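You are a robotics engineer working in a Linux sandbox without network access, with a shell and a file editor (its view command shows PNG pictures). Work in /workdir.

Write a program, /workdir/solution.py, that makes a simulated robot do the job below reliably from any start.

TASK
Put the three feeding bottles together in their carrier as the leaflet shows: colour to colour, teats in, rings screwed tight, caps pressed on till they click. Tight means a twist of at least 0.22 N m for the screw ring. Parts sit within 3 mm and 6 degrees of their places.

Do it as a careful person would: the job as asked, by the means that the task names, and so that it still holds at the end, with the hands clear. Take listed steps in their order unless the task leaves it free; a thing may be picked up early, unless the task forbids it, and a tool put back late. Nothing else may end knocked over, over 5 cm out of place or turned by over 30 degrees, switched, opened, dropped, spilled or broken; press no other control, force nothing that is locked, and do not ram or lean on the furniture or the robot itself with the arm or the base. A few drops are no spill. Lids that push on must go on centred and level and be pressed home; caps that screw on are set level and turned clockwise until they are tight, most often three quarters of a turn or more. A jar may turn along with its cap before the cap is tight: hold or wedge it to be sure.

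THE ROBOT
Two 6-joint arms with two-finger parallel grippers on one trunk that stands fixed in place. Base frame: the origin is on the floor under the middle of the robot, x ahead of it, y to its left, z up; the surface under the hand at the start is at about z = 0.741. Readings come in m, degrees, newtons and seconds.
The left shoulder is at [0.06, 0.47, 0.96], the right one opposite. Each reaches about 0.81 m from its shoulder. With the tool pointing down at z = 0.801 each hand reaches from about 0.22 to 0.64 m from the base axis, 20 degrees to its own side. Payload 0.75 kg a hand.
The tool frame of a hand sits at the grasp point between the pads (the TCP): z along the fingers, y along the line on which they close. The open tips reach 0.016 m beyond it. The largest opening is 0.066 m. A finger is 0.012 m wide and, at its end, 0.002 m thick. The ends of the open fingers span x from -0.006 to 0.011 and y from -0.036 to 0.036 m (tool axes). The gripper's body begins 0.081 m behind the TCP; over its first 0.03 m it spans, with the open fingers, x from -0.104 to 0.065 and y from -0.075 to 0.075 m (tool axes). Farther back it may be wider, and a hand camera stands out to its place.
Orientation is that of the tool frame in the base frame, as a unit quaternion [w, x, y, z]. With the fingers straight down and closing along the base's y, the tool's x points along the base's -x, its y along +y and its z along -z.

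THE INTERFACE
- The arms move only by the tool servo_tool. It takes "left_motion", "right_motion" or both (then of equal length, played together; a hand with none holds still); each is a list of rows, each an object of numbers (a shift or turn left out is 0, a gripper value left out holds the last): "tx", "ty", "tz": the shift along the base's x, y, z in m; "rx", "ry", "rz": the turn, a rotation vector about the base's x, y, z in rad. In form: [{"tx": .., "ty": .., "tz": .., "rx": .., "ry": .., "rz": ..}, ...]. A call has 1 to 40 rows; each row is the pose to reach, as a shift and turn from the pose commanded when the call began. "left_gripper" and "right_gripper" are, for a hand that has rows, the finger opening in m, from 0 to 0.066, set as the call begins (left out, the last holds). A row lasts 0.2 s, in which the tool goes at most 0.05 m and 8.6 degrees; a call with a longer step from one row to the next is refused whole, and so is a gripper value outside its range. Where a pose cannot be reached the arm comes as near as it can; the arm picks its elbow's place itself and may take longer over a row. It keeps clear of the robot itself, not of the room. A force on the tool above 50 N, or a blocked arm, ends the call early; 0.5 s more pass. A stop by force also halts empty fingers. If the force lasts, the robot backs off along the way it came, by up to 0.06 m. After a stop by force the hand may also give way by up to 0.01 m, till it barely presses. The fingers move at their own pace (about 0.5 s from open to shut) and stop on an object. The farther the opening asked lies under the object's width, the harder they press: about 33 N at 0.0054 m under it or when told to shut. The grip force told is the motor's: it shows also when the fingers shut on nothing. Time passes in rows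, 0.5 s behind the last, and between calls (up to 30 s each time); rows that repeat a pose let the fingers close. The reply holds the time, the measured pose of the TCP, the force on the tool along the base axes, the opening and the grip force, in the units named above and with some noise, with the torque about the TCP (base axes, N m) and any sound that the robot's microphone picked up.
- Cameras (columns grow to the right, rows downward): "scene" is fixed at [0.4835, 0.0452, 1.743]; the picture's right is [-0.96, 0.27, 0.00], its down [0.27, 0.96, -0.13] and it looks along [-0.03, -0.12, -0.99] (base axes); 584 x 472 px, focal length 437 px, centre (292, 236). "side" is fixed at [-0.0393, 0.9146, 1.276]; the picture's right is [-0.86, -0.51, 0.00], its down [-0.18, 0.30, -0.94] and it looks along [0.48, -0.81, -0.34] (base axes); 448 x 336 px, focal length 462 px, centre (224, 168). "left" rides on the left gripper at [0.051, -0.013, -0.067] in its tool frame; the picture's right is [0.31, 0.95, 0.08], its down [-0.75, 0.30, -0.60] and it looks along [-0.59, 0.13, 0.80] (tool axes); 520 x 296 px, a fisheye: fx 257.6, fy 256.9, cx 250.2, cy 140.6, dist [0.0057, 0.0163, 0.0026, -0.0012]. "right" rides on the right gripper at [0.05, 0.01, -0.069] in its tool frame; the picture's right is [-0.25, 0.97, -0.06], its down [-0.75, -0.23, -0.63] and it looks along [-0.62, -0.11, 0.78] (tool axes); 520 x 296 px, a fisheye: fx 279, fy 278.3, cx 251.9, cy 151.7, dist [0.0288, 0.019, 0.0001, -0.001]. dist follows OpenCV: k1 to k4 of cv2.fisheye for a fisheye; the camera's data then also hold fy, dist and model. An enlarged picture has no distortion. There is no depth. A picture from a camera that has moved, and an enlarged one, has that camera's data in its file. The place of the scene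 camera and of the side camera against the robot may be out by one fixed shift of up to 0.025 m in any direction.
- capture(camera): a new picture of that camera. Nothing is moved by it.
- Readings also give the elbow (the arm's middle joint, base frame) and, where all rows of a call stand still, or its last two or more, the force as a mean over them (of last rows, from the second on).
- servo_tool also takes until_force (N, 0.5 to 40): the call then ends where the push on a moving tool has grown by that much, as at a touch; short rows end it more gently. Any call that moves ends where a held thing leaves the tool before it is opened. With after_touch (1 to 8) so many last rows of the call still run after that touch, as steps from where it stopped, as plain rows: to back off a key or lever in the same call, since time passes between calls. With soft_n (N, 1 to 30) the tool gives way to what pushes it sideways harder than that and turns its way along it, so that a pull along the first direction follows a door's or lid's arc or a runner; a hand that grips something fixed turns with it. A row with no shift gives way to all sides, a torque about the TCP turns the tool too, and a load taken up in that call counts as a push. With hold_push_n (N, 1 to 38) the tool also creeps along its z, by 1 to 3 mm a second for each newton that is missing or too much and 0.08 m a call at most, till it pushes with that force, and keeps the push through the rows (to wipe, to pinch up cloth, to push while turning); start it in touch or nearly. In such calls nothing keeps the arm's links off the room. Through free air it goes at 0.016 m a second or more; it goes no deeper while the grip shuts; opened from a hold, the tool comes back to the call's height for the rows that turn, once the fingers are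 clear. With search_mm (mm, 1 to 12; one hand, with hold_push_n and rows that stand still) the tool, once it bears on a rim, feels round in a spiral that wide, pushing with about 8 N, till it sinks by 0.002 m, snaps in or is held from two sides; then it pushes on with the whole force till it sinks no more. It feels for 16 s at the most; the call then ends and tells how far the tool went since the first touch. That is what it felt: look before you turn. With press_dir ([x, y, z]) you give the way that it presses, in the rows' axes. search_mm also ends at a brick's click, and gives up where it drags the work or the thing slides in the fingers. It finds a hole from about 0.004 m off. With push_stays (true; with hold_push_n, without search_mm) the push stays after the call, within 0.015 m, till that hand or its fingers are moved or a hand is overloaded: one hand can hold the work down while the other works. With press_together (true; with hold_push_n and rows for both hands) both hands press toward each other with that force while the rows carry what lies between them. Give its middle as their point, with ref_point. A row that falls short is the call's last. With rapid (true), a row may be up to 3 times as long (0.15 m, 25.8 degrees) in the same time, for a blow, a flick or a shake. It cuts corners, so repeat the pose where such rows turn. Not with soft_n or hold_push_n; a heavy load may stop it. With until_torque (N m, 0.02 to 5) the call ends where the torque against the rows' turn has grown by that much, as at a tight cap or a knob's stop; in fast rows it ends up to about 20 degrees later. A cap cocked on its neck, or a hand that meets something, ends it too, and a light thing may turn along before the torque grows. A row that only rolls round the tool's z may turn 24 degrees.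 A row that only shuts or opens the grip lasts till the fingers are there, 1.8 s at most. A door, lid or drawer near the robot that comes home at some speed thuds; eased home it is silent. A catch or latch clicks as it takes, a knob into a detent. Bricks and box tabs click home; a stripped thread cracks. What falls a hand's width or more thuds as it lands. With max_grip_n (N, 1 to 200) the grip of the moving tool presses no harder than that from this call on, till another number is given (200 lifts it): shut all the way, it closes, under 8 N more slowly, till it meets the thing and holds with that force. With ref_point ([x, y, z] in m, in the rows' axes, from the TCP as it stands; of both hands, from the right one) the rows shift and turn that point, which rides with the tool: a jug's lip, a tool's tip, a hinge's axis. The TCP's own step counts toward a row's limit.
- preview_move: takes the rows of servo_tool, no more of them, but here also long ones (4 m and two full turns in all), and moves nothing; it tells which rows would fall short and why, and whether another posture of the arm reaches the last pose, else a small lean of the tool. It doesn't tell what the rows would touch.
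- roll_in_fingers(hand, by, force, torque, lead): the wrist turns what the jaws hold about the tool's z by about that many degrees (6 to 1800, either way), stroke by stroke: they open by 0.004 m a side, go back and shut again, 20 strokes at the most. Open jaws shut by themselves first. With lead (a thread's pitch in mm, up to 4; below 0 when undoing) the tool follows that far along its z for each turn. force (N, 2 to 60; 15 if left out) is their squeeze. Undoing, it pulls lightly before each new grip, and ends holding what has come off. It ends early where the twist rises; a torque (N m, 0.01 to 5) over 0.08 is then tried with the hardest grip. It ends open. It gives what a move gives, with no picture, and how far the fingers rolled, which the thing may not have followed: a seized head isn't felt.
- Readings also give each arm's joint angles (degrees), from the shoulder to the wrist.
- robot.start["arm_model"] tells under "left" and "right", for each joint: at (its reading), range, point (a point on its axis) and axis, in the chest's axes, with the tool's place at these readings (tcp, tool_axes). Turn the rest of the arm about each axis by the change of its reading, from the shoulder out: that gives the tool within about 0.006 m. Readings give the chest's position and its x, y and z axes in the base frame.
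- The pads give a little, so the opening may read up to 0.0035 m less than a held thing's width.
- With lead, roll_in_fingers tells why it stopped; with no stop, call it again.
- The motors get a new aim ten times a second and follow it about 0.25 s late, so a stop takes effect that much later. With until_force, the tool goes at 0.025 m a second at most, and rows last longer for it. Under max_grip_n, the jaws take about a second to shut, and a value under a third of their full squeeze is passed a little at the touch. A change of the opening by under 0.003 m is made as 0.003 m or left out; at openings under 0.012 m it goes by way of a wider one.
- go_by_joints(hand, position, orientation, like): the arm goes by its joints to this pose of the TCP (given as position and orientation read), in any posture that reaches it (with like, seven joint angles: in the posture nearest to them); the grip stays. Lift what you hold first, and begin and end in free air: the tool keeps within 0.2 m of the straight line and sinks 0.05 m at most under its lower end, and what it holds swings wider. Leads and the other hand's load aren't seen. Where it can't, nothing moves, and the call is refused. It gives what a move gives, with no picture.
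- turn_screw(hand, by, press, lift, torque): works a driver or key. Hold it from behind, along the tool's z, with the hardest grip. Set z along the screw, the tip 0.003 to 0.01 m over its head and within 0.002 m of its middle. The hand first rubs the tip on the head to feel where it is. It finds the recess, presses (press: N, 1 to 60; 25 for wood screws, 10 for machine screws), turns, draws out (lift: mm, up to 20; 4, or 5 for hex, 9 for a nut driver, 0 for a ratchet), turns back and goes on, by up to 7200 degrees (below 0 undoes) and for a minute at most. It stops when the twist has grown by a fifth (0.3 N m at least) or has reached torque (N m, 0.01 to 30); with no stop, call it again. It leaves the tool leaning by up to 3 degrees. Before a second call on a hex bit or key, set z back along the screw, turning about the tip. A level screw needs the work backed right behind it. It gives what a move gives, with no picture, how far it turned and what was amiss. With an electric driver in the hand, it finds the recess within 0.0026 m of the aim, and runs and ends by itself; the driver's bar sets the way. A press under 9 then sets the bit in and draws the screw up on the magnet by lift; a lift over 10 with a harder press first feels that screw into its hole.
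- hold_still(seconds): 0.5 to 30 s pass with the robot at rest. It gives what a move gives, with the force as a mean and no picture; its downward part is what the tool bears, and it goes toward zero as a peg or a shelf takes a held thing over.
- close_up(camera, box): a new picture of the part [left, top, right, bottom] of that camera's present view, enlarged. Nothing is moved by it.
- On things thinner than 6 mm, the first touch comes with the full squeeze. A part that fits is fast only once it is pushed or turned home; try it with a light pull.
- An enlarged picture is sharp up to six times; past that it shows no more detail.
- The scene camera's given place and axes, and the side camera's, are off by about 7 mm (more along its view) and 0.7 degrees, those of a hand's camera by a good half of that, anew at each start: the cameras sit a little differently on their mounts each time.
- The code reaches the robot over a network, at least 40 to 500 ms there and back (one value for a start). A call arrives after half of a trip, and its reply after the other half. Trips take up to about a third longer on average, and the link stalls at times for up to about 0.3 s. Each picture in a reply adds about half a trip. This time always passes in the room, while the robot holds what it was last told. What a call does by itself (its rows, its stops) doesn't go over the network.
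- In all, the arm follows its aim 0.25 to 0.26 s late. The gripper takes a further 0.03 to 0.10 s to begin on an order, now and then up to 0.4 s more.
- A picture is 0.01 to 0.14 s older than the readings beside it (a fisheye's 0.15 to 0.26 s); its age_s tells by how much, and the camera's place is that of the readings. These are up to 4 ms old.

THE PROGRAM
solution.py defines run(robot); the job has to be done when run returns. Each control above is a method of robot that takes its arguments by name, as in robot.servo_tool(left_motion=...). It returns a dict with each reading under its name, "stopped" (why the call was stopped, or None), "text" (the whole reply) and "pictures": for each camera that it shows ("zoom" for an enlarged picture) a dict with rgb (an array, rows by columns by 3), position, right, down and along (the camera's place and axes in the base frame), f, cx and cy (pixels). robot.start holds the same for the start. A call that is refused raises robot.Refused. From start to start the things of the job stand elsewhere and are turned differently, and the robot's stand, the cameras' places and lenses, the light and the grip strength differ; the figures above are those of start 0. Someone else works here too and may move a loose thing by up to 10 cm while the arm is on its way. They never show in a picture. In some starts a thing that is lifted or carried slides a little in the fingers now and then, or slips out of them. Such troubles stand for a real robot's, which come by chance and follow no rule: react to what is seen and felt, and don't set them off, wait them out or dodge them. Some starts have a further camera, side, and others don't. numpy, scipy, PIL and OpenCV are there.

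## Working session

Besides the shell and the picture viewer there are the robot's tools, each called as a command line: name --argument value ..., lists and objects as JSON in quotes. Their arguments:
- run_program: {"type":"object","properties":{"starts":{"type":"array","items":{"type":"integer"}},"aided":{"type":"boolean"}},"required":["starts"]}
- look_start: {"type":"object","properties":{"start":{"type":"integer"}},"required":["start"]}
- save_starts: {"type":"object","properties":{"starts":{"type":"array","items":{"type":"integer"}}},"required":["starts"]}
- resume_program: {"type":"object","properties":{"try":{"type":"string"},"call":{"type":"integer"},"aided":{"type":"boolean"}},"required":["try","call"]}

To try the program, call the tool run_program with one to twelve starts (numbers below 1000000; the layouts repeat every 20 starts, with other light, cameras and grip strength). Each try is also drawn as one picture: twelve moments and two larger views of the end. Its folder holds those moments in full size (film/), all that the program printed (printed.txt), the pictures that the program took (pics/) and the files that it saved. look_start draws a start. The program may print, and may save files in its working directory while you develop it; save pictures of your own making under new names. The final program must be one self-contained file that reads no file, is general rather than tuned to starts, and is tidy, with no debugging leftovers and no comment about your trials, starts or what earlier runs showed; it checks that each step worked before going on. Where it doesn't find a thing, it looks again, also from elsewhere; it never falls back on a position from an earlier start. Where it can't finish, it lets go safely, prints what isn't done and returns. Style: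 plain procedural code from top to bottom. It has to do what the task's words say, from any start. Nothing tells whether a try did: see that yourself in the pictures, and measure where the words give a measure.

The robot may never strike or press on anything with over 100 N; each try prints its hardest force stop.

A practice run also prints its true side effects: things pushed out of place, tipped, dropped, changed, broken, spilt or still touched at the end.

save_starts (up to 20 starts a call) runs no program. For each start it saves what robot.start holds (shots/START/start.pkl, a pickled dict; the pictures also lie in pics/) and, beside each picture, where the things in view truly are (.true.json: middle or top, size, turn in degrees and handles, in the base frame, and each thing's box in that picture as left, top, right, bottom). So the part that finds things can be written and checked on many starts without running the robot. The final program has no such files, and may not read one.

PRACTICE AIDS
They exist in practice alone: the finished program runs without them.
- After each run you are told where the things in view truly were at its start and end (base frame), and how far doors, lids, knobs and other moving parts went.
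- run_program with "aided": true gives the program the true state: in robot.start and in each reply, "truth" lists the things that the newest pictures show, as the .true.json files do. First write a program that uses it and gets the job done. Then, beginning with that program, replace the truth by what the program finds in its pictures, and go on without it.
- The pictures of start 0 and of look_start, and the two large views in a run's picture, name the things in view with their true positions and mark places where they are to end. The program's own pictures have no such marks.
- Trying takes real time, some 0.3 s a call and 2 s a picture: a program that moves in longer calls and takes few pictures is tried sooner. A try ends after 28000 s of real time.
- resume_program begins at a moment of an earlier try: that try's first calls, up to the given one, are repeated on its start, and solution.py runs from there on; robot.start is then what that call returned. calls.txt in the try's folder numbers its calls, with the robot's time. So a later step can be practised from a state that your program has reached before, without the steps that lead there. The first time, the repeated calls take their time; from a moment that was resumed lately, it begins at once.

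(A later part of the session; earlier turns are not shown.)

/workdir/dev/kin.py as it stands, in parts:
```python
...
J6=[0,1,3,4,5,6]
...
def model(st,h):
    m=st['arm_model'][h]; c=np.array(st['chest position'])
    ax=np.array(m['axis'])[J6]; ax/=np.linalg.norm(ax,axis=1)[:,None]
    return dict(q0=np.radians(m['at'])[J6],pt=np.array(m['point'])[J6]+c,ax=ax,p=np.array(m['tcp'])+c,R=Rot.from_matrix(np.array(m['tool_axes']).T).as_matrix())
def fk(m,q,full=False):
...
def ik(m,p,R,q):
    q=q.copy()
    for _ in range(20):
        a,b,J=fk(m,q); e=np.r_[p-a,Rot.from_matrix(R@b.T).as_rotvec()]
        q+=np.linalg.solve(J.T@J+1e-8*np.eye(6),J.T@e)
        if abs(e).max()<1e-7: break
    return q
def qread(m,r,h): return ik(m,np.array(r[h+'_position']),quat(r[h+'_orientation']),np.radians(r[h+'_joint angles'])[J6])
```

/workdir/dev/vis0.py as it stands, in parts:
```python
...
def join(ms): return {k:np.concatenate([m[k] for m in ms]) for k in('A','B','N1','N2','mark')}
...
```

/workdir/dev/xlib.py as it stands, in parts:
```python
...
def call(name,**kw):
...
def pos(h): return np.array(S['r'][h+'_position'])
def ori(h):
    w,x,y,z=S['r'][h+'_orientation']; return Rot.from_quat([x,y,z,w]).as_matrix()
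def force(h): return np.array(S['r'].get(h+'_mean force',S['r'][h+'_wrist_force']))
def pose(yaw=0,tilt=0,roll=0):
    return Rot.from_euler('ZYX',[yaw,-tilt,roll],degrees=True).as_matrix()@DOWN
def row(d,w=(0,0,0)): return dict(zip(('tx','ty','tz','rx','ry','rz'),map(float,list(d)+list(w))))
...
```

```bash
cd /workdir; cat > dev/a10.py <<'EOF'
import sys,pickle,numpy as np
np.set_printoptions(precision=1,suppress=True,linewidth=220,floatmode='fixed',sign=' ')
R=pickle.load(open(sys.argv[1]+'/rec.pkl','rb'))
for H in('left','right'):
    for h,tag,e,w,b,mv,r in R:
        if h==H: print(h[0],tag,'%.2f'%r,e,w,'bias',b,'mv',mv[:3].clip(-9,9))
EOF
python3 dev/a10.py $(ls -d runs/* | tail -1)
```

```text
l fast 0.52 [-0.2 -0.3 -4.8] [-1.4  1.5  0.3] bias [ 0.0  0.0  0.0] mv [-9.0  8.8 -9.0]
l d20  0.52 [-2.2 -0.4 -2.4] [-1.4  1.6  0.0] bias [ 0.0  0.0  0.0] mv [ 0.5 -1.1  4.8]
l d08  0.52 [ 0.6  0.8  1.8] [-1.0  0.9 -0.1] bias [ 2.2  0.4  2.4] mv [ 0.4 -0.7  2.3]
l d04  0.52 [-1.0 -1.0 -4.7] [-0.8  0.8 -0.2] bias [ 1.6 -0.4  0.6] mv [ 0.4 -0.9  2.7]
l d04  0.52 [ 0.7  0.9  2.9] [-0.6  0.7 -0.1] bias [ 2.6  0.6  5.3] mv [ 0.3 -0.6  0.9]
l fast 0.52 [ 1.2 -0.8  0.2] [ 0.7 -0.7 -0.2] bias [ 1.9 -0.2  2.4] mv [ 1.1 -3.0 -1.1]
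l d20  0.52 [-0.7 -1.4 -1.7] [ 0.6 -0.6 -0.2] bias [ 1.9 -0.2  2.4] mv [-0.4  0.8  2.4]
l d08  0.51 [-0.6 -0.5 -0.8] [ 0.6 -0.6  0.3] bias [ 2.6  1.2  4.1] mv [-0.6  0.5  0.3]
l d04  0.51 [-0.4  0.5 -2.7] [ 0.4  0.1  0.0] bias [ 3.1  1.8  4.9] mv [-0.1  0.8 -0.7]
l d04  0.51 [ 0.6  0.9  3.1] [ 0.2 -0.3  0.0] bias [ 3.6  1.3  7.6] mv [ 0.0 -0.1  0.5]
l fast 0.53 [ 2.8 -1.2 -0.1] [-0.3 -0.5  0.5] bias [ 3.0 -0.2  4.5] mv [-9.0  1.1 -8.3]
l d20  0.52 [ 0.2 -0.2 -1.6] [-0.3 -0.2  0.4] bias [ 3.0 -0.2  4.5] mv [ 0.1  0.3  3.3]
l d08  0.52 [-0.5  0.1  1.2] [-0.3 -0.3  0.1] bias [ 2.8  0.0  6.1] mv [ 0.2  0.6  0.1]
l d04  0.52 [ 0.9 -0.5 -0.8] [-0.1  0.1 -0.2] bias [ 3.3 -0.0  4.9] mv [ 0.2  0.3  0.4]
l d04  0.52 [-0.3  0.7  0.6] [-0.4 -0.0  0.1] bias [ 2.5  0.5  5.7] mv [ 0.1 -0.3  1.1]
l fast 0.56 [ 1.5  1.2  0.7] [-0.1  0.1 -0.0] bias [ 2.7  0.3  5.1] mv [ 9.0  7.0 -9.0]
l d20  0.56 [ 2.5 -0.2  2.4] [-0.1  0.2  0.1] bias [ 2.7  0.3  5.1] mv [ 0.1 -1.1  6.0]
l d08  0.56 [-1.8 -0.8 -4.1] [-0.2  0.8  0.1] bias [ 0.2  0.5  2.7] mv [ 0.2 -0.8  3.5]
l d04  0.56 [-0.5  1.4  1.9] [-0.2  0.2  0.1] bias [ 2.0  1.2  6.8] mv [-0.1 -0.1  0.3]
l d04  0.56 [ 0.0 -0.2  0.2] [-0.1 -0.0 -0.1] bias [ 2.5 -0.2  4.9] mv [ 0.1  0.2  0.8]
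l fast 0.47 [ 0.6 -2.9  2.2] [-0.1  0.2 -0.3] bias [ 2.5 -0.3  4.7] mv [-7.2 -9.0  9.0]
l d20  0.47 [-0.7 -2.4  1.8] [-0.3  0.6 -0.2] bias [ 2.5 -0.2  4.7] mv [-0.1  1.1  2.6]
l d08  0.47 [ 0.3  0.4  0.2] [-0.3  0.2 -0.2] bias [ 3.2  2.1  2.9] mv [-0.1 -0.0  2.0]
l d04  0.47 [-0.8  1.7  0.2] [-0.3  0.1 -0.1] bias [ 2.9  1.7  2.7] mv [ 0.1 -0.1  0.9]
l d04  0.47 [ 0.2 -0.1 -0.8] [-0.3  0.1 -0.1] bias [ 3.7  0.1  2.5] mv [ 0.6  0.3  0.4]
l fast 0.40 [ 1.5 -0.5  4.8] [ 0.3 -1.4 -0.1] bias [ 3.5 -0.5  3.3] mv [-9.0 -9.0  9.0]
l d20  0.40 [-0.4 -0.8  3.0] [ 0.6 -1.1  0.1] bias [ 3.5 -0.5  3.3] mv [-0.3  2.0  2.2]
l d08  0.40 [-0.1  0.6 -0.6] [ 0.4 -1.0  0.1] bias [ 3.8  0.3  0.3] mv [-0.2  1.8 -0.4]
l d04  0.41 [ 2.3 -1.0  1.0] [ 0.1 -0.4 -0.0] bias [ 3.9 -0.2  0.9] mv [-0.0  1.3 -1.2]
l d04  0.40 [-2.1 -0.4 -2.7] [-0.0 -0.4 -0.0] bias [ 1.6  0.8 -0.1] mv [-0.1  0.1  0.9]
l fast 0.60 [ 2.2  2.4 -3.4] [ 0.1  0.5  0.1] bias [ 3.3  2.2  2.6] mv [ 9.0  9.0 -9.0]
l d20  0.60 [ 1.7  2.5 -0.2] [-0.0  0.4 -0.4] bias [ 3.3  2.2  2.6] mv [ 0.3 -1.1  5.2]
l d08  0.60 [ 0.3 -0.9 -2.6] [-0.2  0.5 -0.3] bias [ 1.6 -0.3  2.8] mv [ 0.3 -0.8  2.9]
l d04  0.60 [-0.6 -0.0 -4.2] [ 0.2  0.3 -0.2] bias [ 1.3  0.6  5.4] mv [-0.0 -0.7  1.6]
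l d04  0.60 [-1.2 -0.5 -1.7] [ 0.1  0.5  0.1] bias [ 2.0  0.6  9.6] mv [-0.0  0.2 -0.3]
r fast 0.64 [ -3.1   1.1 -13.7] [ 0.2  1.4  0.2] bias [ 0.0  0.0  0.0] mv [-9.0  9.0 -9.0]
r d20  0.64 [ -5.8   0.4 -14.5] [ 0.5  1.8  0.1] bias [ 0.0  0.0  0.0] mv [ 0.0  0.3  1.1]
r d08  0.64 [-0.7  0.1 -2.1] [ 0.5  1.0  0.1] bias [ 5.8 -0.4 14.5] mv [ 0.2 -0.4  0.0]
r d04  0.65 [ 1.0 -1.8  1.5] [ 0.1  0.6  0.4] bias [ 6.5 -0.5 16.6] mv [ 0.1 -0.4  1.4]
r d04  0.65 [ 1.2  0.6  2.9] [ 0.3  0.4  0.3] bias [  5.5   1.3  15.1] mv [ 0.3 -0.3  1.9]
r fast 0.59 [ 2.3 -0.3  2.6] [-0.0 -0.1 -0.5] bias [  4.3   0.7  12.2] mv [ 0.1 -3.5 -3.8]
r d20  0.58 [ 0.5  0.9 -0.2] [-0.1  0.2 -0.4] bias [  4.3   0.7  12.2] mv [-0.2  0.7  3.1]
r d08  0.58 [-0.3 -0.1  0.7] [-0.0  0.1 -0.3] bias [ 3.8 -0.2 12.4] mv [-0.1  0.3  0.9]
r d04  0.58 [-0.5  0.4 -0.1] [ 0.1 -0.3 -0.2] bias [ 4.2 -0.1 11.7] mv [-0.0  0.3  0.3]
r d04  0.58 [-1.6  0.6 -2.6] [ 0.1  0.2  0.3] bias [ 4.6 -0.6 11.8] mv [-0.1  0.5 -0.2]
r fast 0.43 [ 4.2 -0.3 11.4] [ 0.4 -0.6  0.0] bias [ 6.3 -0.8 14.4] mv [-4.2 -9.0  9.0]
r d20  0.42 [ 1.5 -0.4  9.0] [ 0.4 -0.3 -0.2] bias [ 6.3 -0.7 14.4] mv [ 0.1  2.3  3.1]
r d08  0.42 [ 0.8 -0.0  0.4] [ 0.2 -0.1  0.1] bias [ 4.8 -0.3  5.4] mv [ 0.2  1.5  1.2]
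r d04  0.42 [-1.0  0.0  0.5] [ 0.2 -0.1  0.4] bias [ 4.0 -0.3  5.0] mv [ 0.1  0.4  0.3]
r d04  0.42 [ 0.6 -0.3 -0.4] [ 0.1 -0.1 -0.2] bias [ 5.0 -0.3  4.5] mv [ 0.0  0.7 -0.1]
r fast 0.42 [ 1.5 -0.3  2.5] [ 0.4 -0.4  0.2] bias [ 4.3  0.5  4.9] mv [-7.5 -3.4 -2.5]
r d20  0.42 [ 1.0  1.6 -0.1] [ 0.6  0.2 -0.0] bias [ 4.3  0.5  4.9] mv [ 0.3  2.0  1.7]
r d08  0.42 [-0.2 -0.4  0.5] [ 0.3  0.0 -0.0] bias [ 3.3 -1.1  5.0] mv [-0.0  0.4  1.1]
r d04  0.42 [-0.7 -0.6 -1.6] [ 0.3  0.2 -0.0] bias [ 3.5 -0.6  4.5] mv [ 0.1  0.1  0.8]
r d04  0.42 [ 0.4  0.0  1.5] [ 0.1 -0.2 -0.1] bias [ 4.2 -0.1  6.1] mv [ 0.3  0.2  0.3]
r fast 0.49 [ 0.3  0.7 -2.4] [-0.5 -0.2  0.2] bias [ 3.7  0.6  4.6] mv [-9.0  9.0 -9.0]
r d20  0.49 [-0.5  2.0 -3.5] [-0.5 -0.5 -0.0] bias [ 3.7  0.6  4.6] mv [-0.3  1.2  1.4]
r d08  0.49 [-0.5 -1.2  0.7] [-0.3 -0.5 -0.0] bias [ 4.2 -1.4  8.1] mv [-0.3  0.6 -0.2]
r d04  0.49 [ 1.3 -0.9 -0.9] [-0.2 -0.4 -0.1] bias [ 4.7 -0.2  7.4] mv [ 0.0  1.0 -0.8]
r d04  0.49 [-1.5  0.2  0.3] [-0.1 -0.4  0.1] bias [ 3.4  0.7  8.3] mv [-0.0  0.6 -0.4]
r fast 0.58 [ 1.7 -1.0 -2.3] [-0.2  0.6  0.2] bias [ 4.7 -1.4  8.0] mv [ 9.0  9.0 -9.0]
r d20  0.57 [ 0.1 -2.0 -7.6] [-0.2  1.0  0.2] bias [ 4.7 -1.4  8.0] mv [ 0.2 -0.5  4.4]
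r d08  0.57 [ 0.7 -0.4  5.3] [-0.1  0.4  0.1] bias [  4.7   0.5  15.6] mv [ 0.3 -1.3  2.7]
r d04  0.57 [-0.5 -0.1 -2.7] [-0.0  0.2  0.1] bias [  3.9   0.9  10.3] mv [ 0.1 -0.2  2.3]
r d04  0.57 [ 0.7  0.0  2.8] [ 0.0 -0.0 -0.0] bias [  4.5   1.0  13.0] mv [ 0.1  0.0  0.3]
r fast 0.55 [ 2.5  1.9  2.0] [ 0.1 -0.1  0.2] bias [  3.7   1.1  10.2] mv [-2.5 -1.4 -4.3]
r d20  0.55 [-0.1  1.9 -0.6] [ 0.3  0.2 -0.1] bias [  3.7   1.1  10.2] mv [ 0.0  0.2  3.8]
r d08  0.55 [-0.2 -0.3  1.1] [ 0.5  0.1 -0.2] bias [ 3.8 -0.8 10.8] mv [-0.2  0.3  0.9]
r d04  0.55 [-0.5  0.1 -0.8] [ 0.1  0.1 -0.2] bias [ 4.0 -0.5  9.7] mv [ 0.1  0.2  0.6]
r d04  0.54 [-1.5 -0.3 -2.3] [ 0.2  0.4 -0.2] bias [ 4.4 -0.6 10.5] mv [ 0.0 -0.1  0.9]
```

```bash
cd /workdir; cat > dev/e4.py <<'EOF'
def frame(R=np.eye(3),p=(0,0,0)):
    T=np.eye(4); T[:3,:3]=R; T[:3,3]=p; return T
def between(A,B,u):
    w=Rot.from_matrix(B[:3,:3]@A[:3,:3].T).as_rotvec(); return frame(Rot.from_rotvec(w*u).as_matrix()@A[:3,:3],A[:3,3]*(1-u)+B[:3,3]*u)
def F(m,q): p,R,_=fk(m,q); return frame(R,p)
def I(m,T,q): return ik(m,T[:3,3],T[:3,:3],q)
W=np.radians([0.12,0.85,0.45,0.08,0.17,0.15])
ARM={}; REC=[]
def plan(h,B,mode):
    a=ARM[h]; m=a['m']; q=q0=qread(m,S['r'],h); A=a['cmd']; rows=[]
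    if mode=='fast': us=np.linspace(0,1,16)[1:]; amp=us*0
    if mode=='A': N=12; amp=2.6*np.linspace(1,0.2,N)*(-1)**np.arange(N); amp[0]/=2
    if mode=='B': N=10; amp=np.repeat(1.7*np.linspace(1,0.3,N)*(-1)**np.arange(N),2)
    if mode=='C': N=24; amp=2.6*np.linspace(1,0.1,N)*(-1)**np.arange(N); amp[0]/=2
    if mode!='fast': amp=np.r_[amp,0]; us=np.minimum(1,np.arange(1,len(amp)+1)/3)
    for u,x in zip(us,amp):
        q=I(m,between(A,B,u),q); C=F(m,q+x*W*[1,1,-1,1,1,1])
        rows.append(row(C[:3,3]-a['cmd'][:3,3],Rot.from_matrix(C[:3,:3]@a['cmd'][:3,:3].T).as_rotvec()))
    return rows,C,q0,q
def go(Ts,tag):
    P={h:plan(h,T,tag) for h,T in Ts.items()}
    r=call('servo_tool',**{h+'_motion':p[0] for h,p in P.items()})
    for h,(rows,C,q0,qt) in P.items():
        a=ARM[h]; a['cmd']=C; q=qread(a['m'],r,h); T=F(a['m'],q)
        e=(T[:3,3]-Ts[h][:3,3]); w=Rot.from_matrix(T[:3,:3]@Ts[h][:3,:3].T).as_rotvec()
        d=T[:3,3]-a['m']['pt'][0]; Q=Rot.from_euler('z',-np.arctan2(d[1],d[0])).as_matrix()
        REC.append((h,tag,Q@e*1000,np.degrees(Q@w),Q@force(h),np.degrees(qt-q0),np.hypot(*d[:2])))
def main(robot):
    rng=np.random.default_rng(1)
    for h in('left','right'):
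        m=model(robot.start,h); ARM[h]=dict(m=m,cmd=frame(ori(h),pos(h)))
    for k in range(2):
        Ts={}
        for h,sy in(('left',1),('right',-1)):
            r=[0.42,0.52][k] if h=='left' else [0.55,0.63][k]; az=-sy*rng.uniform(5,28); tilt=max(0,(r-0.55)*300)
            if tilt>0: az=-sy*28
            p=[0.06+r*np.cos(np.radians(az)),sy*0.47+r*np.sin(np.radians(az)),0.95 if h=='left' else 0.9]
            Ts[h]=frame(pose(az+rng.uniform(-1,1)*(40 if tilt==0 else 10),tilt),p)
        go(Ts,'fast')
        for mode in 'AAAAABBBBBCCCCC':
            for h in Ts: Ts[h]=frame(p=[*rng.normal(size=2)*0.002,-0.003])@Ts[h]
            go(Ts,mode)
    pickle.dump(REC,open('rec.pkl','wb'))
EOF
cat dev/kin.py dev/xlib.py dev/e4.py > solution.py
```

```text
(no output)
```

run_program --starts '[1]' --aided true

```text
start 1: the program ran to its end; ended at 146 s after 32 calls; force stops 0; side effects: none; picture: runs/009_start1/film.png
truly, at the start (base frame, m): bottle carrier middle [0.569, -0.157, 0.766], turned -97.0 degrees; feeding bottle middle [0.625, 0.15, 0.8], turned 70.0 degrees; bottle teat middle [0.478, 0.07, 0.773], turned 131.0 degrees; feeding bottle middle [0.551, 0.192, 0.8], turned -163.0 degrees; bottle teat middle [0.529, 0.069, 0.773], turned 18.0 degrees; feeding bottle middle [0.463, 0.193, 0.8], turned -171.0 degrees; bottle teat middle [0.608, 0.068, 0.773], turned -70.0 degrees; screw ring middle [0.474, -0.374, 0.762], turned -138.0 degrees; teat cap middle [0.429, -0.445, 0.771], turned -156.0 degrees; screw ring middle [0.404, -0.344, 0.762], turned 164.0 degrees; teat cap middle [0.5, -0.492, 0.771], turned -81.0 degrees; screw ring middle [0.538, -0.403, 0.762], turned 31.0 degrees; teat cap middle [0.377,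 -0.413, 0.771], turned 74.0 degrees; bottle drying tray middle [0.547, 0.121, 0.754], turned -95.0 degrees; ring drying tray middle [0.464, -0.423, 0.754], turned -115.0 degrees
truly, at the end (base frame, m): bottle carrier middle [0.599, -0.217, 0.766], turned -96.0 degrees; feeding bottle middle [0.625, 0.15, 0.8], turned 70.0 degrees; bottle teat middle [0.478, 0.07, 0.773], turned 131.0 degrees; feeding bottle middle [0.551, 0.192, 0.8], turned -163.0 degrees; bottle teat middle [0.529, 0.069, 0.773], turned 18.0 degrees; feeding bottle middle [0.463, 0.193, 0.8], turned -171.0 degrees; bottle teat middle [0.608, 0.068, 0.773], turned -70.0 degrees; screw ring middle [0.474, -0.374, 0.762], turned -138.0 degrees; teat cap middle [0.429, -0.445, 0.771], turned -156.0 degrees; screw ring middle [0.404, -0.344, 0.762], turned 164.0 degrees; teat cap middle [0.5, -0.492, 0.771], turned -81.0 degrees; screw ring middle [0.538, -0.403, 0.762], turned 31.0 degrees; teat cap middle [0.377, -0.413, 0.771], turned 74.0 degrees; leaflet middle [0.77, -0.225, 0.881], turned -97.0 degrees; bottle drying tray middle [0.547, 0.121, 0.754], turned -95.0 degrees; ring drying tray middle [0.464, -0.423, 0.754], turned -115.0 degrees
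```

```bash
cd /workdir; python3 dev/a10.py $(ls -d runs/* | tail -1)
```

```text
l fast 0.42 [-0.8 -0.3 -2.0] [-0.4  0.6  0.1] bias [-0.5  0.6 -0.3] mv [-9.0 -9.0  9.0]
l A 0.42 [-1.4 -0.9  0.6] [-0.4  0.2  0.2] bias [ 1.6 -0.9 -1.2] mv [-0.0  0.1  0.0]
l A 0.42 [-1.0  0.3  0.9] [-0.6  0.4  0.1] bias [ 1.4 -0.1 -1.0] mv [-0.1  0.4  0.1]
l A 0.42 [-1.1 -0.6 -1.1] [-0.4  0.3  0.2] bias [ 3.7  0.4 -0.2] mv [ 0.4 -0.1  0.9]
l A 0.42 [-1.0 -0.2  0.4] [-0.4 -0.0  0.2] bias [ 3.3 -0.1 -0.4] mv [ 0.2  0.2  0.1]
l A 0.42 [-3.8 -0.4 -1.4] [-0.4  0.6  0.2] bias [-2.5  0.6 -2.3] mv [ 0.2  0.4  0.0]
l B 0.42 [-1.5 -1.2  0.8] [-0.4 -0.1  0.2] bias [ 6.3 -0.2  1.5] mv [ 0.8 -0.3  0.8]
l B 0.41 [-2.5 -0.1  0.8] [-0.5  0.2 -0.0] bias [ 0.6 -0.0 -0.1] mv [-0.1  0.6 -0.1]
l B 0.41 [-3.0 -1.2 -0.4] [-0.3  0.1 -0.0] bias [-0.4 -0.7 -1.0] mv [-0.3  0.3  0.4]
l B 0.41 [-1.7 -1.3 -0.5] [-0.4  0.2  0.1] bias [ 2.6  0.2 -0.6] mv [ 0.5  0.6 -0.4]
l B 0.41 [-3.0 -2.4  0.2] [-0.4  0.3  0.1] bias [ 3.6  1.0 -0.4] mv [ 0.3  0.0  0.5]
l C 0.41 [-3.7 -1.4 -0.2] [-0.6  0.5  0.1] bias [-2.4  0.5 -1.7] mv [-0.2  0.5 -0.1]
l C 0.41 [-2.5  0.3  2.2] [-0.3  0.1 -0.0] bias [-3.1 -0.3 -0.6] mv [-0.2  0.7 -0.4]
l C 0.41 [-1.7 -1.0  0.1] [-0.4  0.0 -0.0] bias [ 5.1 -0.3  0.1] mv [ 0.3  1.0 -0.5]
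l C 0.42 [-1.6 -0.8 -0.4] [-0.2  0.2  0.1] bias [ 5.3  0.6  0.2] mv [-0.0  0.8 -0.6]
l C 0.41 [-2.8 -1.6  3.4] [-0.3  0.1 -0.0] bias [-4.9  0.2 -0.9] mv [-0.1  0.4 -0.0]
l fast 0.52 [-2.6 -1.4  1.9] [-1.1  0.6  0.1] bias [-8.2 -0.2 -1.4] mv [-5.8  9.0 -9.0]
l A 0.51 [-3.0 -1.5 -3.4] [-1.2  1.5  0.1] bias [-5.3  0.4 -3.2] mv [ 0.3 -0.6  1.9]
l A 0.51 [-0.7  0.2 -2.6] [-1.2  1.2 -0.1] bias [ 5.5 -0.1  1.0] mv [ 0.2 -1.0  1.6]
l A 0.51 [-1.8 -0.6 -2.5] [-1.3  1.4 -0.1] bias [-2.8 -0.1 -1.8] mv [ 0.8 -0.8  1.5]
l A 0.51 [-2.9 -1.8 -2.8] [-1.1  1.5  0.2] bias [ 5.6 -0.2  1.0] mv [ 0.3 -0.4  0.7]
l A 0.52 [-1.2 -0.8  0.2] [-1.2  1.0  0.2] bias [-3.6  0.4 -0.2] mv [ 0.1 -0.2  0.3]
l B 0.52 [-1.7 -1.6 -2.6] [-1.2  1.5 -0.1] bias [-5.0  0.3 -2.2] mv [ 0.2 -0.3  1.2]
l B 0.52 [-2.3  0.1 -2.2] [-1.1  1.5 -0.1] bias [ 3.1 -0.5  1.0] mv [ 0.4 -0.9  1.6]
l B 0.52 [-2.0 -0.3 -3.2] [-1.3  1.3 -0.2] bias [ 3.6  0.1  1.0] mv [ 0.4 -0.7  1.4]
l B 0.51 [-2.2 -0.6 -3.0] [-1.2  1.4  0.2] bias [-6.2  0.1 -1.1] mv [ 0.3 -1.0  1.6]
l B 0.52 [-3.2 -1.0 -5.5] [-1.2  1.6  0.1] bias [ 8.9  0.1  0.2] mv [ 0.3 -0.1  0.1]
l C 0.52 [-1.9 -0.5 -1.7] [-1.1  1.2 -0.1] bias [ 6.4 -0.4  1.5] mv [ 0.3  0.1 -0.8]
l C 0.52 [-1.8 -1.2 -1.8] [-1.3  1.2 -0.1] bias [-2.2 -0.0 -1.2] mv [ 0.2 -0.6  1.3]
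l C 0.52 [-1.8 -0.6 -5.0] [-1.2  1.4 -0.2] bias [ 2.7  0.8  0.2] mv [ 0.3 -0.9  1.7]
l C 0.52 [-3.1 -0.0 -5.9] [-1.3  1.9 -0.2] bias [ 4.5 -0.3 -0.5] mv [ 0.7  0.0 -0.4]
l C 0.53 [-2.9 -0.2 -3.9] [-1.2  1.6 -0.1] bias [ 0.2  0.4 -0.8] mv [ 0.6  0.3 -1.2]
r fast 0.55 [-3.5  3.3 -2.8] [ 0.8  0.7 -0.2] bias [-10.9  -0.5  -0.8] mv [-9.0  9.0 -9.0]
r A 0.55 [-2.7  0.6 -7.2] [ 0.8  1.2  0.1] bias [-6.5  0.6 -1.0] mv [ 0.1  0.1 -0.1]
r A 0.54 [ -5.5   0.0 -10.4] [ 1.0  1.8  0.1] bias [-2.2 -0.4 -1.8] mv [ 0.3 -0.6  0.2]
r A 0.55 [-1.9 -1.4 -5.2] [ 0.9  1.2  0.1] bias [ 1.4  0.4  0.4] mv [ 0.5 -0.7 -0.1]
r A 0.55 [-1.9 -0.4 -6.9] [ 0.8  1.1 -0.0] bias [ 5.7 -0.8  0.1] mv [ 0.4 -1.1  1.6]
r A 0.55 [ -4.3   0.3 -11.7] [ 0.9  1.7  0.2] bias [ 2.2 -0.1 -1.1] mv [ 0.5  0.0 -0.8]
r B 0.55 [ -3.0  -0.4 -10.2] [ 0.8  1.6  0.1] bias [10.6 -0.6  0.5] mv [ 0.2 -1.0  0.2]
r B 0.55 [-2.3 -0.5 -6.8] [ 0.6  1.2  0.1] bias [-6.6  0.4 -0.8] mv [ 0.0  0.0 -1.4]
r B 0.55 [-4.8  1.2 -7.4] [ 0.9  1.5 -0.0] bias [-2.1  0.1 -0.3] mv [ 0.4 -0.3 -0.2]
r B 0.55 [ -3.6  -0.0 -10.0] [ 0.9  1.5  0.1] bias [ 4.2 -0.3 -0.3] mv [ 0.2 -0.3 -0.4]
r B 0.55 [-1.7 -0.0 -6.6] [ 0.8  1.1  0.1] bias [ 1.5  0.4  0.7] mv [ 0.1 -0.9  0.4]
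r C 0.55 [ -4.4   1.0 -13.0] [ 0.9  1.7  0.1] bias [ 6.1  0.6 -1.6] mv [ 0.2 -0.8  0.9]
r C 0.55 [ -5.0  -0.0 -11.0] [ 0.8  1.5 -0.2] bias [ 4.1 -0.3 -1.1] mv [ 0.0 -0.9 -0.3]
r C 0.55 [-5.2 -0.5 -8.5] [ 0.8  1.6 -0.2] bias [-5.6 -0.2 -0.3] mv [ 0.1 -0.1 -1.3]
r C 0.55 [-3.0  0.3 -9.8] [ 0.8  1.4 -0.0] bias [ 8.7  0.1 -0.9] mv [ 0.3 -1.1  1.0]
r C 0.55 [-5.0  0.5 -9.1] [ 0.9  1.5  0.2] bias [-5.4 -0.3 -1.4] mv [ 0.1 -1.5  1.5]
r fast 0.62 [ -5.9   0.9 -12.0] [ 0.8  1.7  0.2] bias [-4.8  0.1 -1.0] mv [ 9.0 -2.7 -2.2]
r A 0.63 [-1.8 -0.5 -6.6] [ 0.4  0.6  0.2] bias [ 1.7 -0.1  0.8] mv [ 0.0  0.3 -1.8]
r A 0.63 [ -4.1  -1.4 -17.1] [ 0.5  1.9 -0.0] bias [-1.0 -0.5 -2.0] mv [ 0.4  0.2 -0.9]
r A 0.63 [ -4.2  -0.2 -16.6] [ 0.7  1.6  0.1] bias [-3.6  0.5 -1.8] mv [ 0.2 -1.3  0.2]
r A 0.62 [ -5.2  -0.6 -17.2] [ 0.5  1.6  0.3] bias [ 4.8 -1.0 -0.1] mv [ 0.2 -2.0  1.4]
r A 0.62 [ -3.9   0.3 -11.5] [ 0.6  1.3  0.2] bias [-3.2  0.2 -2.2] mv [ 0.3 -1.0 -0.5]
r B 0.63 [ -3.8   0.3 -12.0] [ 0.5  1.1  0.2] bias [ 7.6  0.6  0.2] mv [ 0.2 -0.0 -1.3]
r B 0.63 [ -3.1   0.6 -12.0] [ 0.6  1.3  0.2] bias [-0.5  0.8  0.0] mv [-0.3 -0.4 -0.7]
r B 0.62 [ -4.9   0.8 -12.4] [ 0.6  1.3  0.2] bias [ 0.6 -0.3 -0.2] mv [ 0.3 -1.3  1.0]
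r B 0.62 [ -5.3  -0.0 -14.7] [ 0.6  1.5  0.3] bias [-0.3  0.6 -1.3] mv [ 0.3 -0.2 -1.1]
r B 0.62 [ -4.6   0.0 -13.9] [ 0.5  1.5  0.4] bias [ 3.7  0.3 -0.4] mv [ 0.0 -1.3  0.4]
r C 0.62 [-3.4 -1.0 -8.7] [ 0.6  0.9  0.3] bias [ 1.9 -0.7  0.1] mv [ 0.3 -1.0  0.1]
r C 0.62 [ -5.8  -0.2 -12.8] [ 0.6  1.5  0.3] bias [-1.9 -1.3  0.1] mv [ 0.3 -0.2 -0.5]
r C 0.62 [ -5.9   0.3 -15.5] [ 0.7  1.7  0.5] bias [ 2.0 -0.4 -1.3] mv [ 0.5 -0.6 -0.3]
r C 0.61 [ -6.0   1.5 -14.8] [ 0.6  1.5  0.2] bias [-5.1  0.2 -1.8] mv [ 0.6 -1.6  0.9]
r C 0.61 [-3.5  0.0 -8.5] [ 0.5  0.8  0.1] bias [ 5.1  0.3  0.1] mv [ 0.3 -0.9 -0.3]
```

```bash
cd /workdir; cat > dev/e5.py <<'EOF'
def frame(R=np.eye(3),p=(0,0,0)):
    T=np.eye(4); T[:3,:3]=R; T[:3,3]=p; return T
def F(m,q): p,R,_=fk(m,q); return frame(R,p)
np.set_printoptions(precision=2,suppress=True,linewidth=220,floatmode='fixed',sign=' ')
def main(robot):
    h='right'; m=model(robot.start,h); q0=qread(m,S['r'],h); qc=q0.copy(); out=[]
    seq=[(2,0)]*2+[(2,0.003)]*3+[(2,0.12)]*22+[(2,-0.12)]*20+[(0,0.04)]*20+[(0,-0.04)]*14
    for j,d in seq:
        A=F(m,qc); qc[j]+=np.radians(d); C=F(m,qc)
        r=call('servo_tool',right_motion=[row(C[:3,3]-A[:3,3],Rot.from_matrix(C[:3,:3]@A[:3,:3].T).as_rotvec())])
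        r=call('hold_still',seconds=1)
        q=qread(m,r,h); p,Rm,J,A,P=fk(m,q,True)
        tau=-(np.cross(A,p-0.2*Rm[:,2]-P)@force(h)+A@np.array(r[h+'_torque']))
        out.append('%d %5.2f %s %s %s'%(j,np.degrees(qc-q0)[j],np.degrees(q-q0),tau,np.array(r['right_joint angles'])[J6].tolist()))
    open('out.txt','w').write('\n'.join(out))
EOF
cat dev/kin.py dev/xlib.py dev/e5.py > solution.py
```

```text
(no output)
```

run_program --starts '[0]' --aided true

```text
start 0: the program ran to its end; ended at 236 s after 162 calls; force stops 0; side effects: none; picture: runs/010_start0/film.png
truly, at the start (base frame, m): bottle carrier middle [0.491, -0.104, 0.758], turned 100.0 degrees; feeding bottle middle [0.442, 0.231, 0.791], turned -113.0 degrees; bottle teat middle [0.444, 0.133, 0.765], turned -44.0 degrees; feeding bottle middle [0.611, 0.227, 0.791], turned 16.0 degrees; bottle teat middle [0.539, 0.132, 0.765], turned -121.0 degrees; feeding bottle middle [0.531, 0.218, 0.791], turned -9.0 degrees; bottle teat middle [0.61, 0.152, 0.765], turned 26.0 degrees; screw ring middle [0.416, -0.263, 0.755], turned 132.0 degrees; teat cap middle [0.459, -0.381, 0.763], turned 7.0 degrees; screw ring middle [0.577, -0.342, 0.755], turned -103.0 degrees; teat cap middle [0.565, -0.402, 0.763], turned 146.0 degrees; screw ring middle [0.485, -0.295, 0.755], turned 117.0 degrees; teat cap middle [0.391, -0.347, 0.763], turned 66.0 degrees; ring drying tray middle [0.488, -0.348, 0.747], turned -107.0 degrees; bottle drying tray middle [0.524, 0.169, 0.747], turned -87.0 degrees; leaflet middle [0.794, -0.117, 0.874], turned -92.0 degrees
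truly, at the end (base frame, m): bottle carrier middle [0.491, -0.104, 0.758], turned 100.0 degrees; feeding bottle middle [0.442, 0.231, 0.791], turned -113.0 degrees; bottle teat middle [0.444, 0.133, 0.765], turned -44.0 degrees; feeding bottle middle [0.611, 0.227, 0.791], turned 16.0 degrees; bottle teat middle [0.539, 0.132, 0.765], turned -121.0 degrees; feeding bottle middle [0.531, 0.218, 0.791], turned -9.0 degrees; bottle teat middle [0.61, 0.152, 0.765], turned 26.0 degrees; screw ring middle [0.416, -0.263, 0.755], turned 132.0 degrees; teat cap middle [0.459, -0.381, 0.763], turned 7.0 degrees; screw ring middle [0.577, -0.342, 0.755], turned -103.0 degrees; teat cap middle [0.565, -0.402, 0.763], turned 146.0 degrees; screw ring middle [0.485, -0.295, 0.755], turned 117.0 degrees; teat cap middle [0.391, -0.347, 0.763], turned 66.0 degrees; ring drying tray middle [0.488, -0.348, 0.747], turned -107.0 degrees; bottle drying tray middle [0.524, 0.169, 0.747], turned -87.0 degrees; leaflet middle [0.794, -0.117, 0.874], turned -92.0 degrees
```

```bash
cd /workdir; cat $(ls -d runs/* | tail -1)/out.txt
```

```text
2  0.00 [-0.02  0.03 -0.03  0.05  0.11 -0.03] [ 0.05  0.14 -0.15  0.00  0.06 -0.03] [26.9, 12.3, 88.4, 0.0, 80.5, 26.6]
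2  0.00 [-0.02  0.03 -0.03  0.05  0.11 -0.03] [-0.02  0.19 -0.10 -0.00  0.14  0.03] [26.9, 12.3, 88.4, 0.0, 80.5, 26.6]
2  0.00 [-0.02  0.03 -0.03  0.05  0.11 -0.03] [ 0.12  0.13 -0.14 -0.00  0.07  0.02] [26.9, 12.3, 88.4, 0.0, 80.5, 26.6]
2  0.01 [-0.02  0.03 -0.03  0.05  0.11 -0.03] [ 0.09  0.09 -0.16 -0.05  0.09 -0.02] [26.9, 12.3, 88.4, 0.0, 80.5, 26.6]
2  0.01 [-0.02  0.03 -0.03  0.05  0.11 -0.03] [-0.07  0.19 -0.12 -0.01  0.07  0.00] [26.9, 12.3, 88.4, 0.0, 80.5, 26.6]
2  0.13 [-0.02  0.03 -0.03  0.05  0.11 -0.03] [-0.06  0.19 -0.14  0.00  0.09  0.01] [26.9, 12.3, 88.4, 0.0, 80.5, 26.6]
2  0.25 [-0.02  0.03 -0.03  0.05  0.11 -0.03] [-0.10  0.13  0.33 -0.02 -0.07  0.03] [26.9, 12.3, 88.4, 0.0, 80.5, 26.6]
2  0.37 [ 0.00  0.01  0.06  0.00 -0.07 -0.00] [ 0.07 -0.09  0.69  0.00 -0.16  0.02] [26.9, 12.3, 88.5, 0.0, 80.3, 26.6]
2  0.49 [ 0.01  0.00  0.10  0.00 -0.10  0.01] [ 0.03  0.09  0.63 -0.03 -0.03 -0.02] [26.9, 12.3, 88.5, 0.0, 80.3, 26.6]
2  0.61 [-0.01  0.09  0.27  0.00 -0.10 -0.01] [ 0.16 -0.10  0.70 -0.01 -0.15 -0.01] [26.9, 12.3, 88.8, 0.0, 80.3, 26.6]
2  0.73 [-0.01  0.06  0.30  0.00 -0.11 -0.01] [-0.03  0.07  0.66 -0.00  0.01  0.01] [26.9, 12.3, 88.8, 0.0, 80.3, 26.6]
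2  0.85 [ 0.00 -0.02  0.61 -0.05 -0.19  0.01] [ 0.00 -0.21  0.70 -0.00 -0.07 -0.01] [26.9, 12.3, 89.0, 0.0, 80.3, 26.6]
2  0.97 [-0.02  0.03  0.54  0.00 -0.06 -0.02] [ 0.08 -0.10  0.34  0.01  0.14 -0.01] [26.9, 12.3, 89.0, 0.0, 80.3, 26.6]
2  1.09 [-0.02  0.08  0.70  0.00 -0.01 -0.02] [ 0.03 -0.09  0.44  0.00  0.11 -0.00] [26.9, 12.3, 89.2, 0.0, 80.3, 26.6]
2  1.21 [-0.02  0.06  0.75  0.00 -0.04 -0.02] [-0.02  0.11  0.66 -0.02  0.03  0.03] [26.9, 12.3, 89.2, 0.0, 80.3, 26.6]
2  1.33 [-0.06  0.02  0.95  0.05 -0.09 -0.07] [ 0.04  0.05  0.61 -0.02  0.02 -0.02] [26.9, 12.3, 89.4, 0.0, 80.3, 26.6]
2  1.45 [-0.01  0.04  1.09  0.00 -0.11 -0.01] [-0.01 -0.17  0.71 -0.00 -0.05  0.02] [26.9, 12.3, 89.5, 0.0, 80.3, 26.6]
2  1.57 [ 0.00  0.03  1.19 -0.05 -0.04  0.01] [ 0.09 -0.21  0.70 -0.00 -0.03  0.01] [26.9, 12.3, 89.7, 0.0, 80.3, 26.6]
2  1.69 [-0.02  0.06  1.28  0.06  0.04 -0.03] [ 0.08 -0.14  0.72  0.01 -0.06 -0.01] [26.9, 12.3, 89.8, 0.0, 80.3, 26.6]
2  1.81 [ 0.01  0.02  1.54 -0.04 -0.13  0.14] [-0.01 -0.25  0.67  0.05 -0.06  0.04] [26.9, 12.3, 90.0, 0.0, 80.3, 26.6]
2  1.93 [-0.01  0.09  1.46  0.01 -0.02  0.10] [ 0.01 -0.40  0.65  0.02  0.08  0.02] [26.9, 12.3, 90.0, 0.0, 80.3, 26.6]
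2  2.05 [-0.05  0.01  1.72  0.06 -0.09  0.06] [-0.03 -0.28  0.70  0.03 -0.04  0.01] [26.9, 12.3, 90.2, 0.0, 80.3, 26.6]
2  2.17 [-0.05  0.10  1.82  0.06 -0.02  0.06] [-0.05 -0.32  0.66 -0.03 -0.03 -0.01] [26.9, 12.3, 90.3, 0.0, 80.3, 26.6]
2  2.29 [-0.05  0.07  1.85  0.06 -0.03  0.05] [-0.07 -0.17  0.40  0.01  0.14 -0.00] [26.9, 12.3, 90.3, 0.0, 80.3, 26.6]
2  2.41 [-0.02 -0.02  2.14  0.01 -0.08  0.09] [-0.02 -0.16  0.74 -0.00 -0.08 -0.03] [26.9, 12.3, 90.5, 0.0, 80.3, 26.6]
2  2.53 [-0.02 -0.02  2.14  0.01 -0.08  0.09] [ 0.06 -0.11  0.60 -0.02  0.01  0.00] [26.9, 12.3, 90.5, 0.0, 80.3, 26.6]
2  2.65 [-0.03  0.06  2.24  0.01  0.01  0.08] [ 0.02 -0.25  0.76  0.01 -0.00  0.04] [26.9, 12.3, 90.7, 0.0, 80.3, 26.6]
2  2.53 [-0.03  0.06  2.24  0.01  0.01  0.08] [-0.01 -0.10  0.35  0.00  0.02  0.01] [26.9, 12.3, 90.7, 0.0, 80.3, 26.6]
2  2.41 [-0.03  0.05  2.26  0.01 -0.00  0.08] [-0.04 -0.22  0.14  0.03  0.14  0.05] [26.9, 12.3, 90.7, 0.0, 80.4, 26.6]
2  2.29 [-0.06  0.05  2.26  0.06  0.10  0.04] [ 0.08  0.29 -0.40 -0.02  0.11  0.00] [26.9, 12.3, 90.7, 0.0, 80.5, 26.6]
2  2.17 [-0.06  0.05  2.26  0.06  0.10  0.04] [ 0.03 -0.22 -0.15 -0.01 -0.12 -0.02] [26.9, 12.3, 90.7, 0.0, 80.5, 26.6]
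2  2.05 [-0.06  0.05  2.26  0.06  0.10  0.04] [-0.04 -0.04 -0.72  0.02  0.06 -0.01] [26.9, 12.3, 90.7, 0.0, 80.5, 26.6]
2  1.93 [-0.02  0.01  2.04  0.06  0.09  0.08] [-0.07  0.33 -0.63  0.01  0.12 -0.00] [26.9, 12.3, 90.5, 0.0, 80.5, 26.6]
2  1.81 [-0.02  0.01  2.04  0.06  0.09  0.08] [ 0.06  0.06 -0.39  0.01 -0.09 -0.01] [26.9, 12.3, 90.5, 0.0, 80.5, 26.6]
2  1.69 [-0.02  0.05  1.96  0.06  0.15  0.08] [ 0.03  0.20 -0.86  0.04  0.17 -0.00] [26.9, 12.3, 90.4, 0.0, 80.5, 26.6]
2  1.57 [-0.06  0.06  1.72  0.11  0.22  0.03] [ 0.11  0.14 -0.46 -0.01 -0.02 -0.01] [26.9, 12.3, 90.2, 0.0, 80.6, 26.6]
2  1.45 [-0.03  0.04  1.66  0.06  0.19  0.07] [ 0.03  0.18 -0.95  0.01  0.13  0.01] [26.9, 12.3, 90.1, 0.0, 80.6, 26.6]
2  1.33 [-0.06  0.05  1.29  0.06  0.30  0.04] [-0.04  0.08 -0.22 -0.01 -0.14  0.02] [26.9, 12.3, 89.8, 0.0, 80.6, 26.6]
2  1.21 [-0.06  0.05  1.29  0.06  0.30  0.04] [-0.00  0.25 -0.62  0.03  0.06 -0.01] [26.9, 12.3, 89.8, 0.0, 80.6, 26.6]
2  1.09 [ 0.03  0.04  1.26 -0.10  0.29  0.05] [ 0.06  0.29 -0.78  0.05 -0.07  0.03] [26.9, 12.3, 89.7, 0.0, 80.6, 26.6]
2  0.97 [-0.00  0.00  1.03  0.00  0.24 -0.00] [ 0.07  0.11 -0.38  0.01 -0.12  0.01] [26.9, 12.3, 89.4, 0.0, 80.7, 26.6]
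2  0.85 [-0.00  0.00  1.03  0.00  0.24 -0.00] [ 0.01  0.13 -0.57  0.06 -0.03 -0.01] [26.9, 12.3, 89.4, 0.0, 80.7, 26.6]
2  0.73 [ 0.01  0.01  0.87 -0.05  0.30  0.02] [ 0.03  0.45 -0.69  0.02 -0.04 -0.01] [26.9, 12.3, 89.3, 0.0, 80.7, 26.6]
2  0.61 [-0.04  0.05  0.69  0.05  0.39 -0.05] [-0.01  0.14 -0.52  0.01 -0.12 -0.00] [26.9, 12.3, 89.2, 0.0, 80.7, 26.6]
2  0.49 [-0.02  0.05  0.59  0.00  0.38 -0.02] [ 0.07  0.40 -0.87  0.05  0.08  0.04] [26.9, 12.3, 89.1, 0.0, 80.7, 26.6]
2  0.37 [-0.04  0.05  0.55 -0.15  0.12 -0.01] [ 0.03  0.10 -0.71  0.04  0.09 -0.02] [26.9, 12.3, 89.0, -0.1, 80.6, 26.7]
2  0.25 [-0.04  0.05  0.55 -0.15  0.12 -0.01] [ 0.03  0.09 -0.72  0.06  0.09  0.03] [26.9, 12.3, 89.0, -0.1, 80.6, 26.7]
0  0.04 [-0.04  0.05  0.55 -0.15  0.12 -0.01] [ 0.03  0.07 -0.70  0.03  0.06  0.02] [26.9, 12.3, 89.0, -0.1, 80.6, 26.7]
0  0.08 [-0.04  0.05  0.55 -0.15  0.12 -0.01] [ 0.04  0.26 -0.61  0.03  0.10 -0.00] [26.9, 12.3, 89.0, -0.1, 80.6, 26.7]
0  0.12 [-0.04  0.05  0.55 -0.15  0.12 -0.01] [ 0.03  0.04 -0.76  0.09  0.12  0.04] [26.9, 12.3, 89.0, -0.1, 80.6, 26.7]
0  0.16 [-0.03  0.10  0.40 -0.15  0.22 -0.00] [ 0.02  0.23 -0.99  0.03  0.08  0.06] [26.9, 12.3, 88.9, -0.1, 80.6, 26.7]
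0  0.20 [-0.03  0.10  0.40 -0.15  0.22 -0.00] [ 0.18  0.37 -0.90  0.02  0.13  0.03] [26.9, 12.3, 88.9, -0.1, 80.6, 26.7]
0  0.24 [ 0.17  0.08  0.36 -0.15  0.27  0.20] [ 0.07  0.24 -0.62  0.04  0.01  0.02] [27.0, 12.3, 88.9, -0.1, 80.6, 26.8]
0  0.28 [ 0.17  0.08  0.36 -0.15  0.27  0.20] [ 0.09  0.16 -0.66  0.00  0.04  0.04] [27.0, 12.3, 88.9, -0.1, 80.6, 26.8]
0  0.32 [ 0.28  0.03  0.43 -0.15  0.25  0.20] [ 0.08  0.13 -0.41  0.03 -0.09 -0.01] [27.2, 12.3, 88.9, -0.1, 80.6, 26.8]
0  0.36 [ 0.28  0.03  0.43 -0.15  0.25  0.20] [ 0.06  0.08 -0.47  0.02 -0.09  0.01] [27.2, 12.3, 88.9, -0.1, 80.6, 26.8]
0  0.40 [ 0.35  0.02  0.39 -0.20  0.21  0.15] [-0.04  0.38 -0.87  0.01  0.13 -0.01] [27.2, 12.3, 88.9, -0.1, 80.6, 26.8]
0  0.44 [ 0.37  0.01  0.40 -0.20  0.20  0.17] [ 0.11  0.41 -0.85  0.05  0.05  0.01] [27.2, 12.3, 88.8, -0.1, 80.6, 26.8]
0  0.48 [ 0.37  0.01  0.40 -0.20  0.20  0.17] [ 0.07  0.34 -0.89  0.02  0.02 -0.02] [27.2, 12.3, 88.8, -0.1, 80.6, 26.8]
0  0.52 [ 0.62  0.05  0.37 -0.19  0.20  0.20] [ 0.17  0.32 -0.87  0.01  0.06 -0.00] [27.5, 12.3, 88.8, -0.1, 80.6, 26.8]
0  0.56 [ 0.62  0.05  0.37 -0.19  0.20  0.20] [ 0.13  0.46 -0.80  0.02  0.05 -0.00] [27.5, 12.3, 88.8, -0.1, 80.6, 26.8]
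0  0.60 [ 0.62  0.05  0.37 -0.19  0.20  0.20] [ 0.08  0.45 -0.84 -0.02  0.05 -0.02] [27.5, 12.3, 88.8, -0.1, 80.6, 26.8]
0  0.64 [ 0.62  0.05  0.37 -0.19  0.20  0.20] [ 0.02  0.38 -0.84  0.02  0.06 -0.00] [27.5, 12.3, 88.8, -0.1, 80.6, 26.8]
0  0.68 [ 0.62  0.05  0.37 -0.19  0.20  0.20] [ 0.22  0.50 -0.78 -0.01  0.03 -0.02] [27.5, 12.3, 88.8, -0.1, 80.6, 26.8]
0  0.72 [ 0.62  0.05  0.37 -0.19  0.20  0.20] [ 0.04  0.42 -0.82  0.05  0.03  0.02] [27.5, 12.3, 88.8, -0.1, 80.6, 26.8]
0  0.76 [ 0.62  0.05  0.37 -0.19  0.20  0.20] [ 0.04  0.42 -0.83  0.02  0.02  0.01] [27.5, 12.3, 88.8, -0.1, 80.6, 26.8]
0  0.80 [ 0.64  0.06  0.35 -0.19  0.21  0.22] [ 0.06  0.40 -0.89 -0.01  0.02  0.00] [27.5, 12.3, 88.8, -0.1, 80.6, 26.8]
0  0.76 [ 0.64  0.06  0.35 -0.19  0.21  0.22] [ 0.10  0.43 -0.92  0.05  0.03  0.03] [27.5, 12.3, 88.8, -0.1, 80.6, 26.8]
0  0.72 [ 0.59  0.03  0.39 -0.09  0.14  0.27] [ 0.10  0.46 -0.90  0.02  0.00 -0.00] [27.5, 12.3, 88.8, -0.1, 80.6, 26.8]
0  0.68 [ 0.59  0.03  0.39 -0.09  0.14  0.27] [ 0.10  0.41 -0.86 -0.00  0.04  0.01] [27.5, 12.3, 88.8, -0.1, 80.6, 26.8]
0  0.64 [ 0.59  0.03  0.38 -0.09  0.16  0.27] [-0.00  0.28 -0.59  0.04 -0.01  0.02] [27.5, 12.3, 88.8, -0.1, 80.6, 26.8]
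0  0.60 [ 0.59  0.03  0.38 -0.09  0.16  0.27] [ 0.01  0.51 -0.84  0.04  0.08 -0.02] [27.5, 12.3, 88.8, -0.1, 80.6, 26.8]
0  0.56 [ 0.59  0.03  0.38 -0.09  0.16  0.27] [-0.05  0.52 -0.83  0.03  0.05  0.01] [27.5, 12.3, 88.8, -0.1, 80.6, 26.8]
0  0.52 [ 0.59  0.03  0.38 -0.09  0.16  0.27] [-0.09  0.47 -0.89 -0.00  0.05  0.04] [27.5, 12.3, 88.8, -0.1, 80.6, 26.8]
0  0.48 [ 0.59  0.04  0.36 -0.09  0.17  0.26] [-0.06  0.38 -0.92  0.03  0.05  0.01] [27.5, 12.3, 88.8, -0.1, 80.6, 26.8]
0  0.44 [ 0.59  0.04  0.36 -0.09  0.17  0.26] [-0.05  0.43 -0.93  0.06  0.05  0.03] [27.5, 12.3, 88.8, -0.1, 80.6, 26.8]
0  0.40 [ 0.59  0.04  0.36 -0.09  0.17  0.26] [-0.05  0.25 -0.63  0.01  0.03 -0.00] [27.5, 12.3, 88.8, -0.1, 80.6, 26.8]
0  0.36 [ 0.59  0.04  0.36 -0.09  0.17  0.26] [-0.18  0.21 -0.63  0.04  0.01  0.05] [27.5, 12.3, 88.8, -0.1, 80.6, 26.8]
0  0.32 [ 0.59  0.04  0.34 -0.09  0.18  0.26] [-0.11  0.22 -0.65  0.03  0.01  0.03] [27.5, 12.3, 88.8, -0.1, 80.6, 26.8]
0  0.28 [ 0.48  0.05  0.33 -0.09  0.19  0.04] [ 0.03  0.21 -0.66 -0.03  0.04 -0.02] [27.4, 12.3, 88.8, -0.1, 80.6, 26.7]
0  0.24 [ 0.48  0.05  0.33 -0.09  0.19  0.04] [-0.03  0.27 -0.64  0.00  0.03 -0.02] [27.4, 12.3, 88.8, -0.1, 80.6, 26.7]
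```

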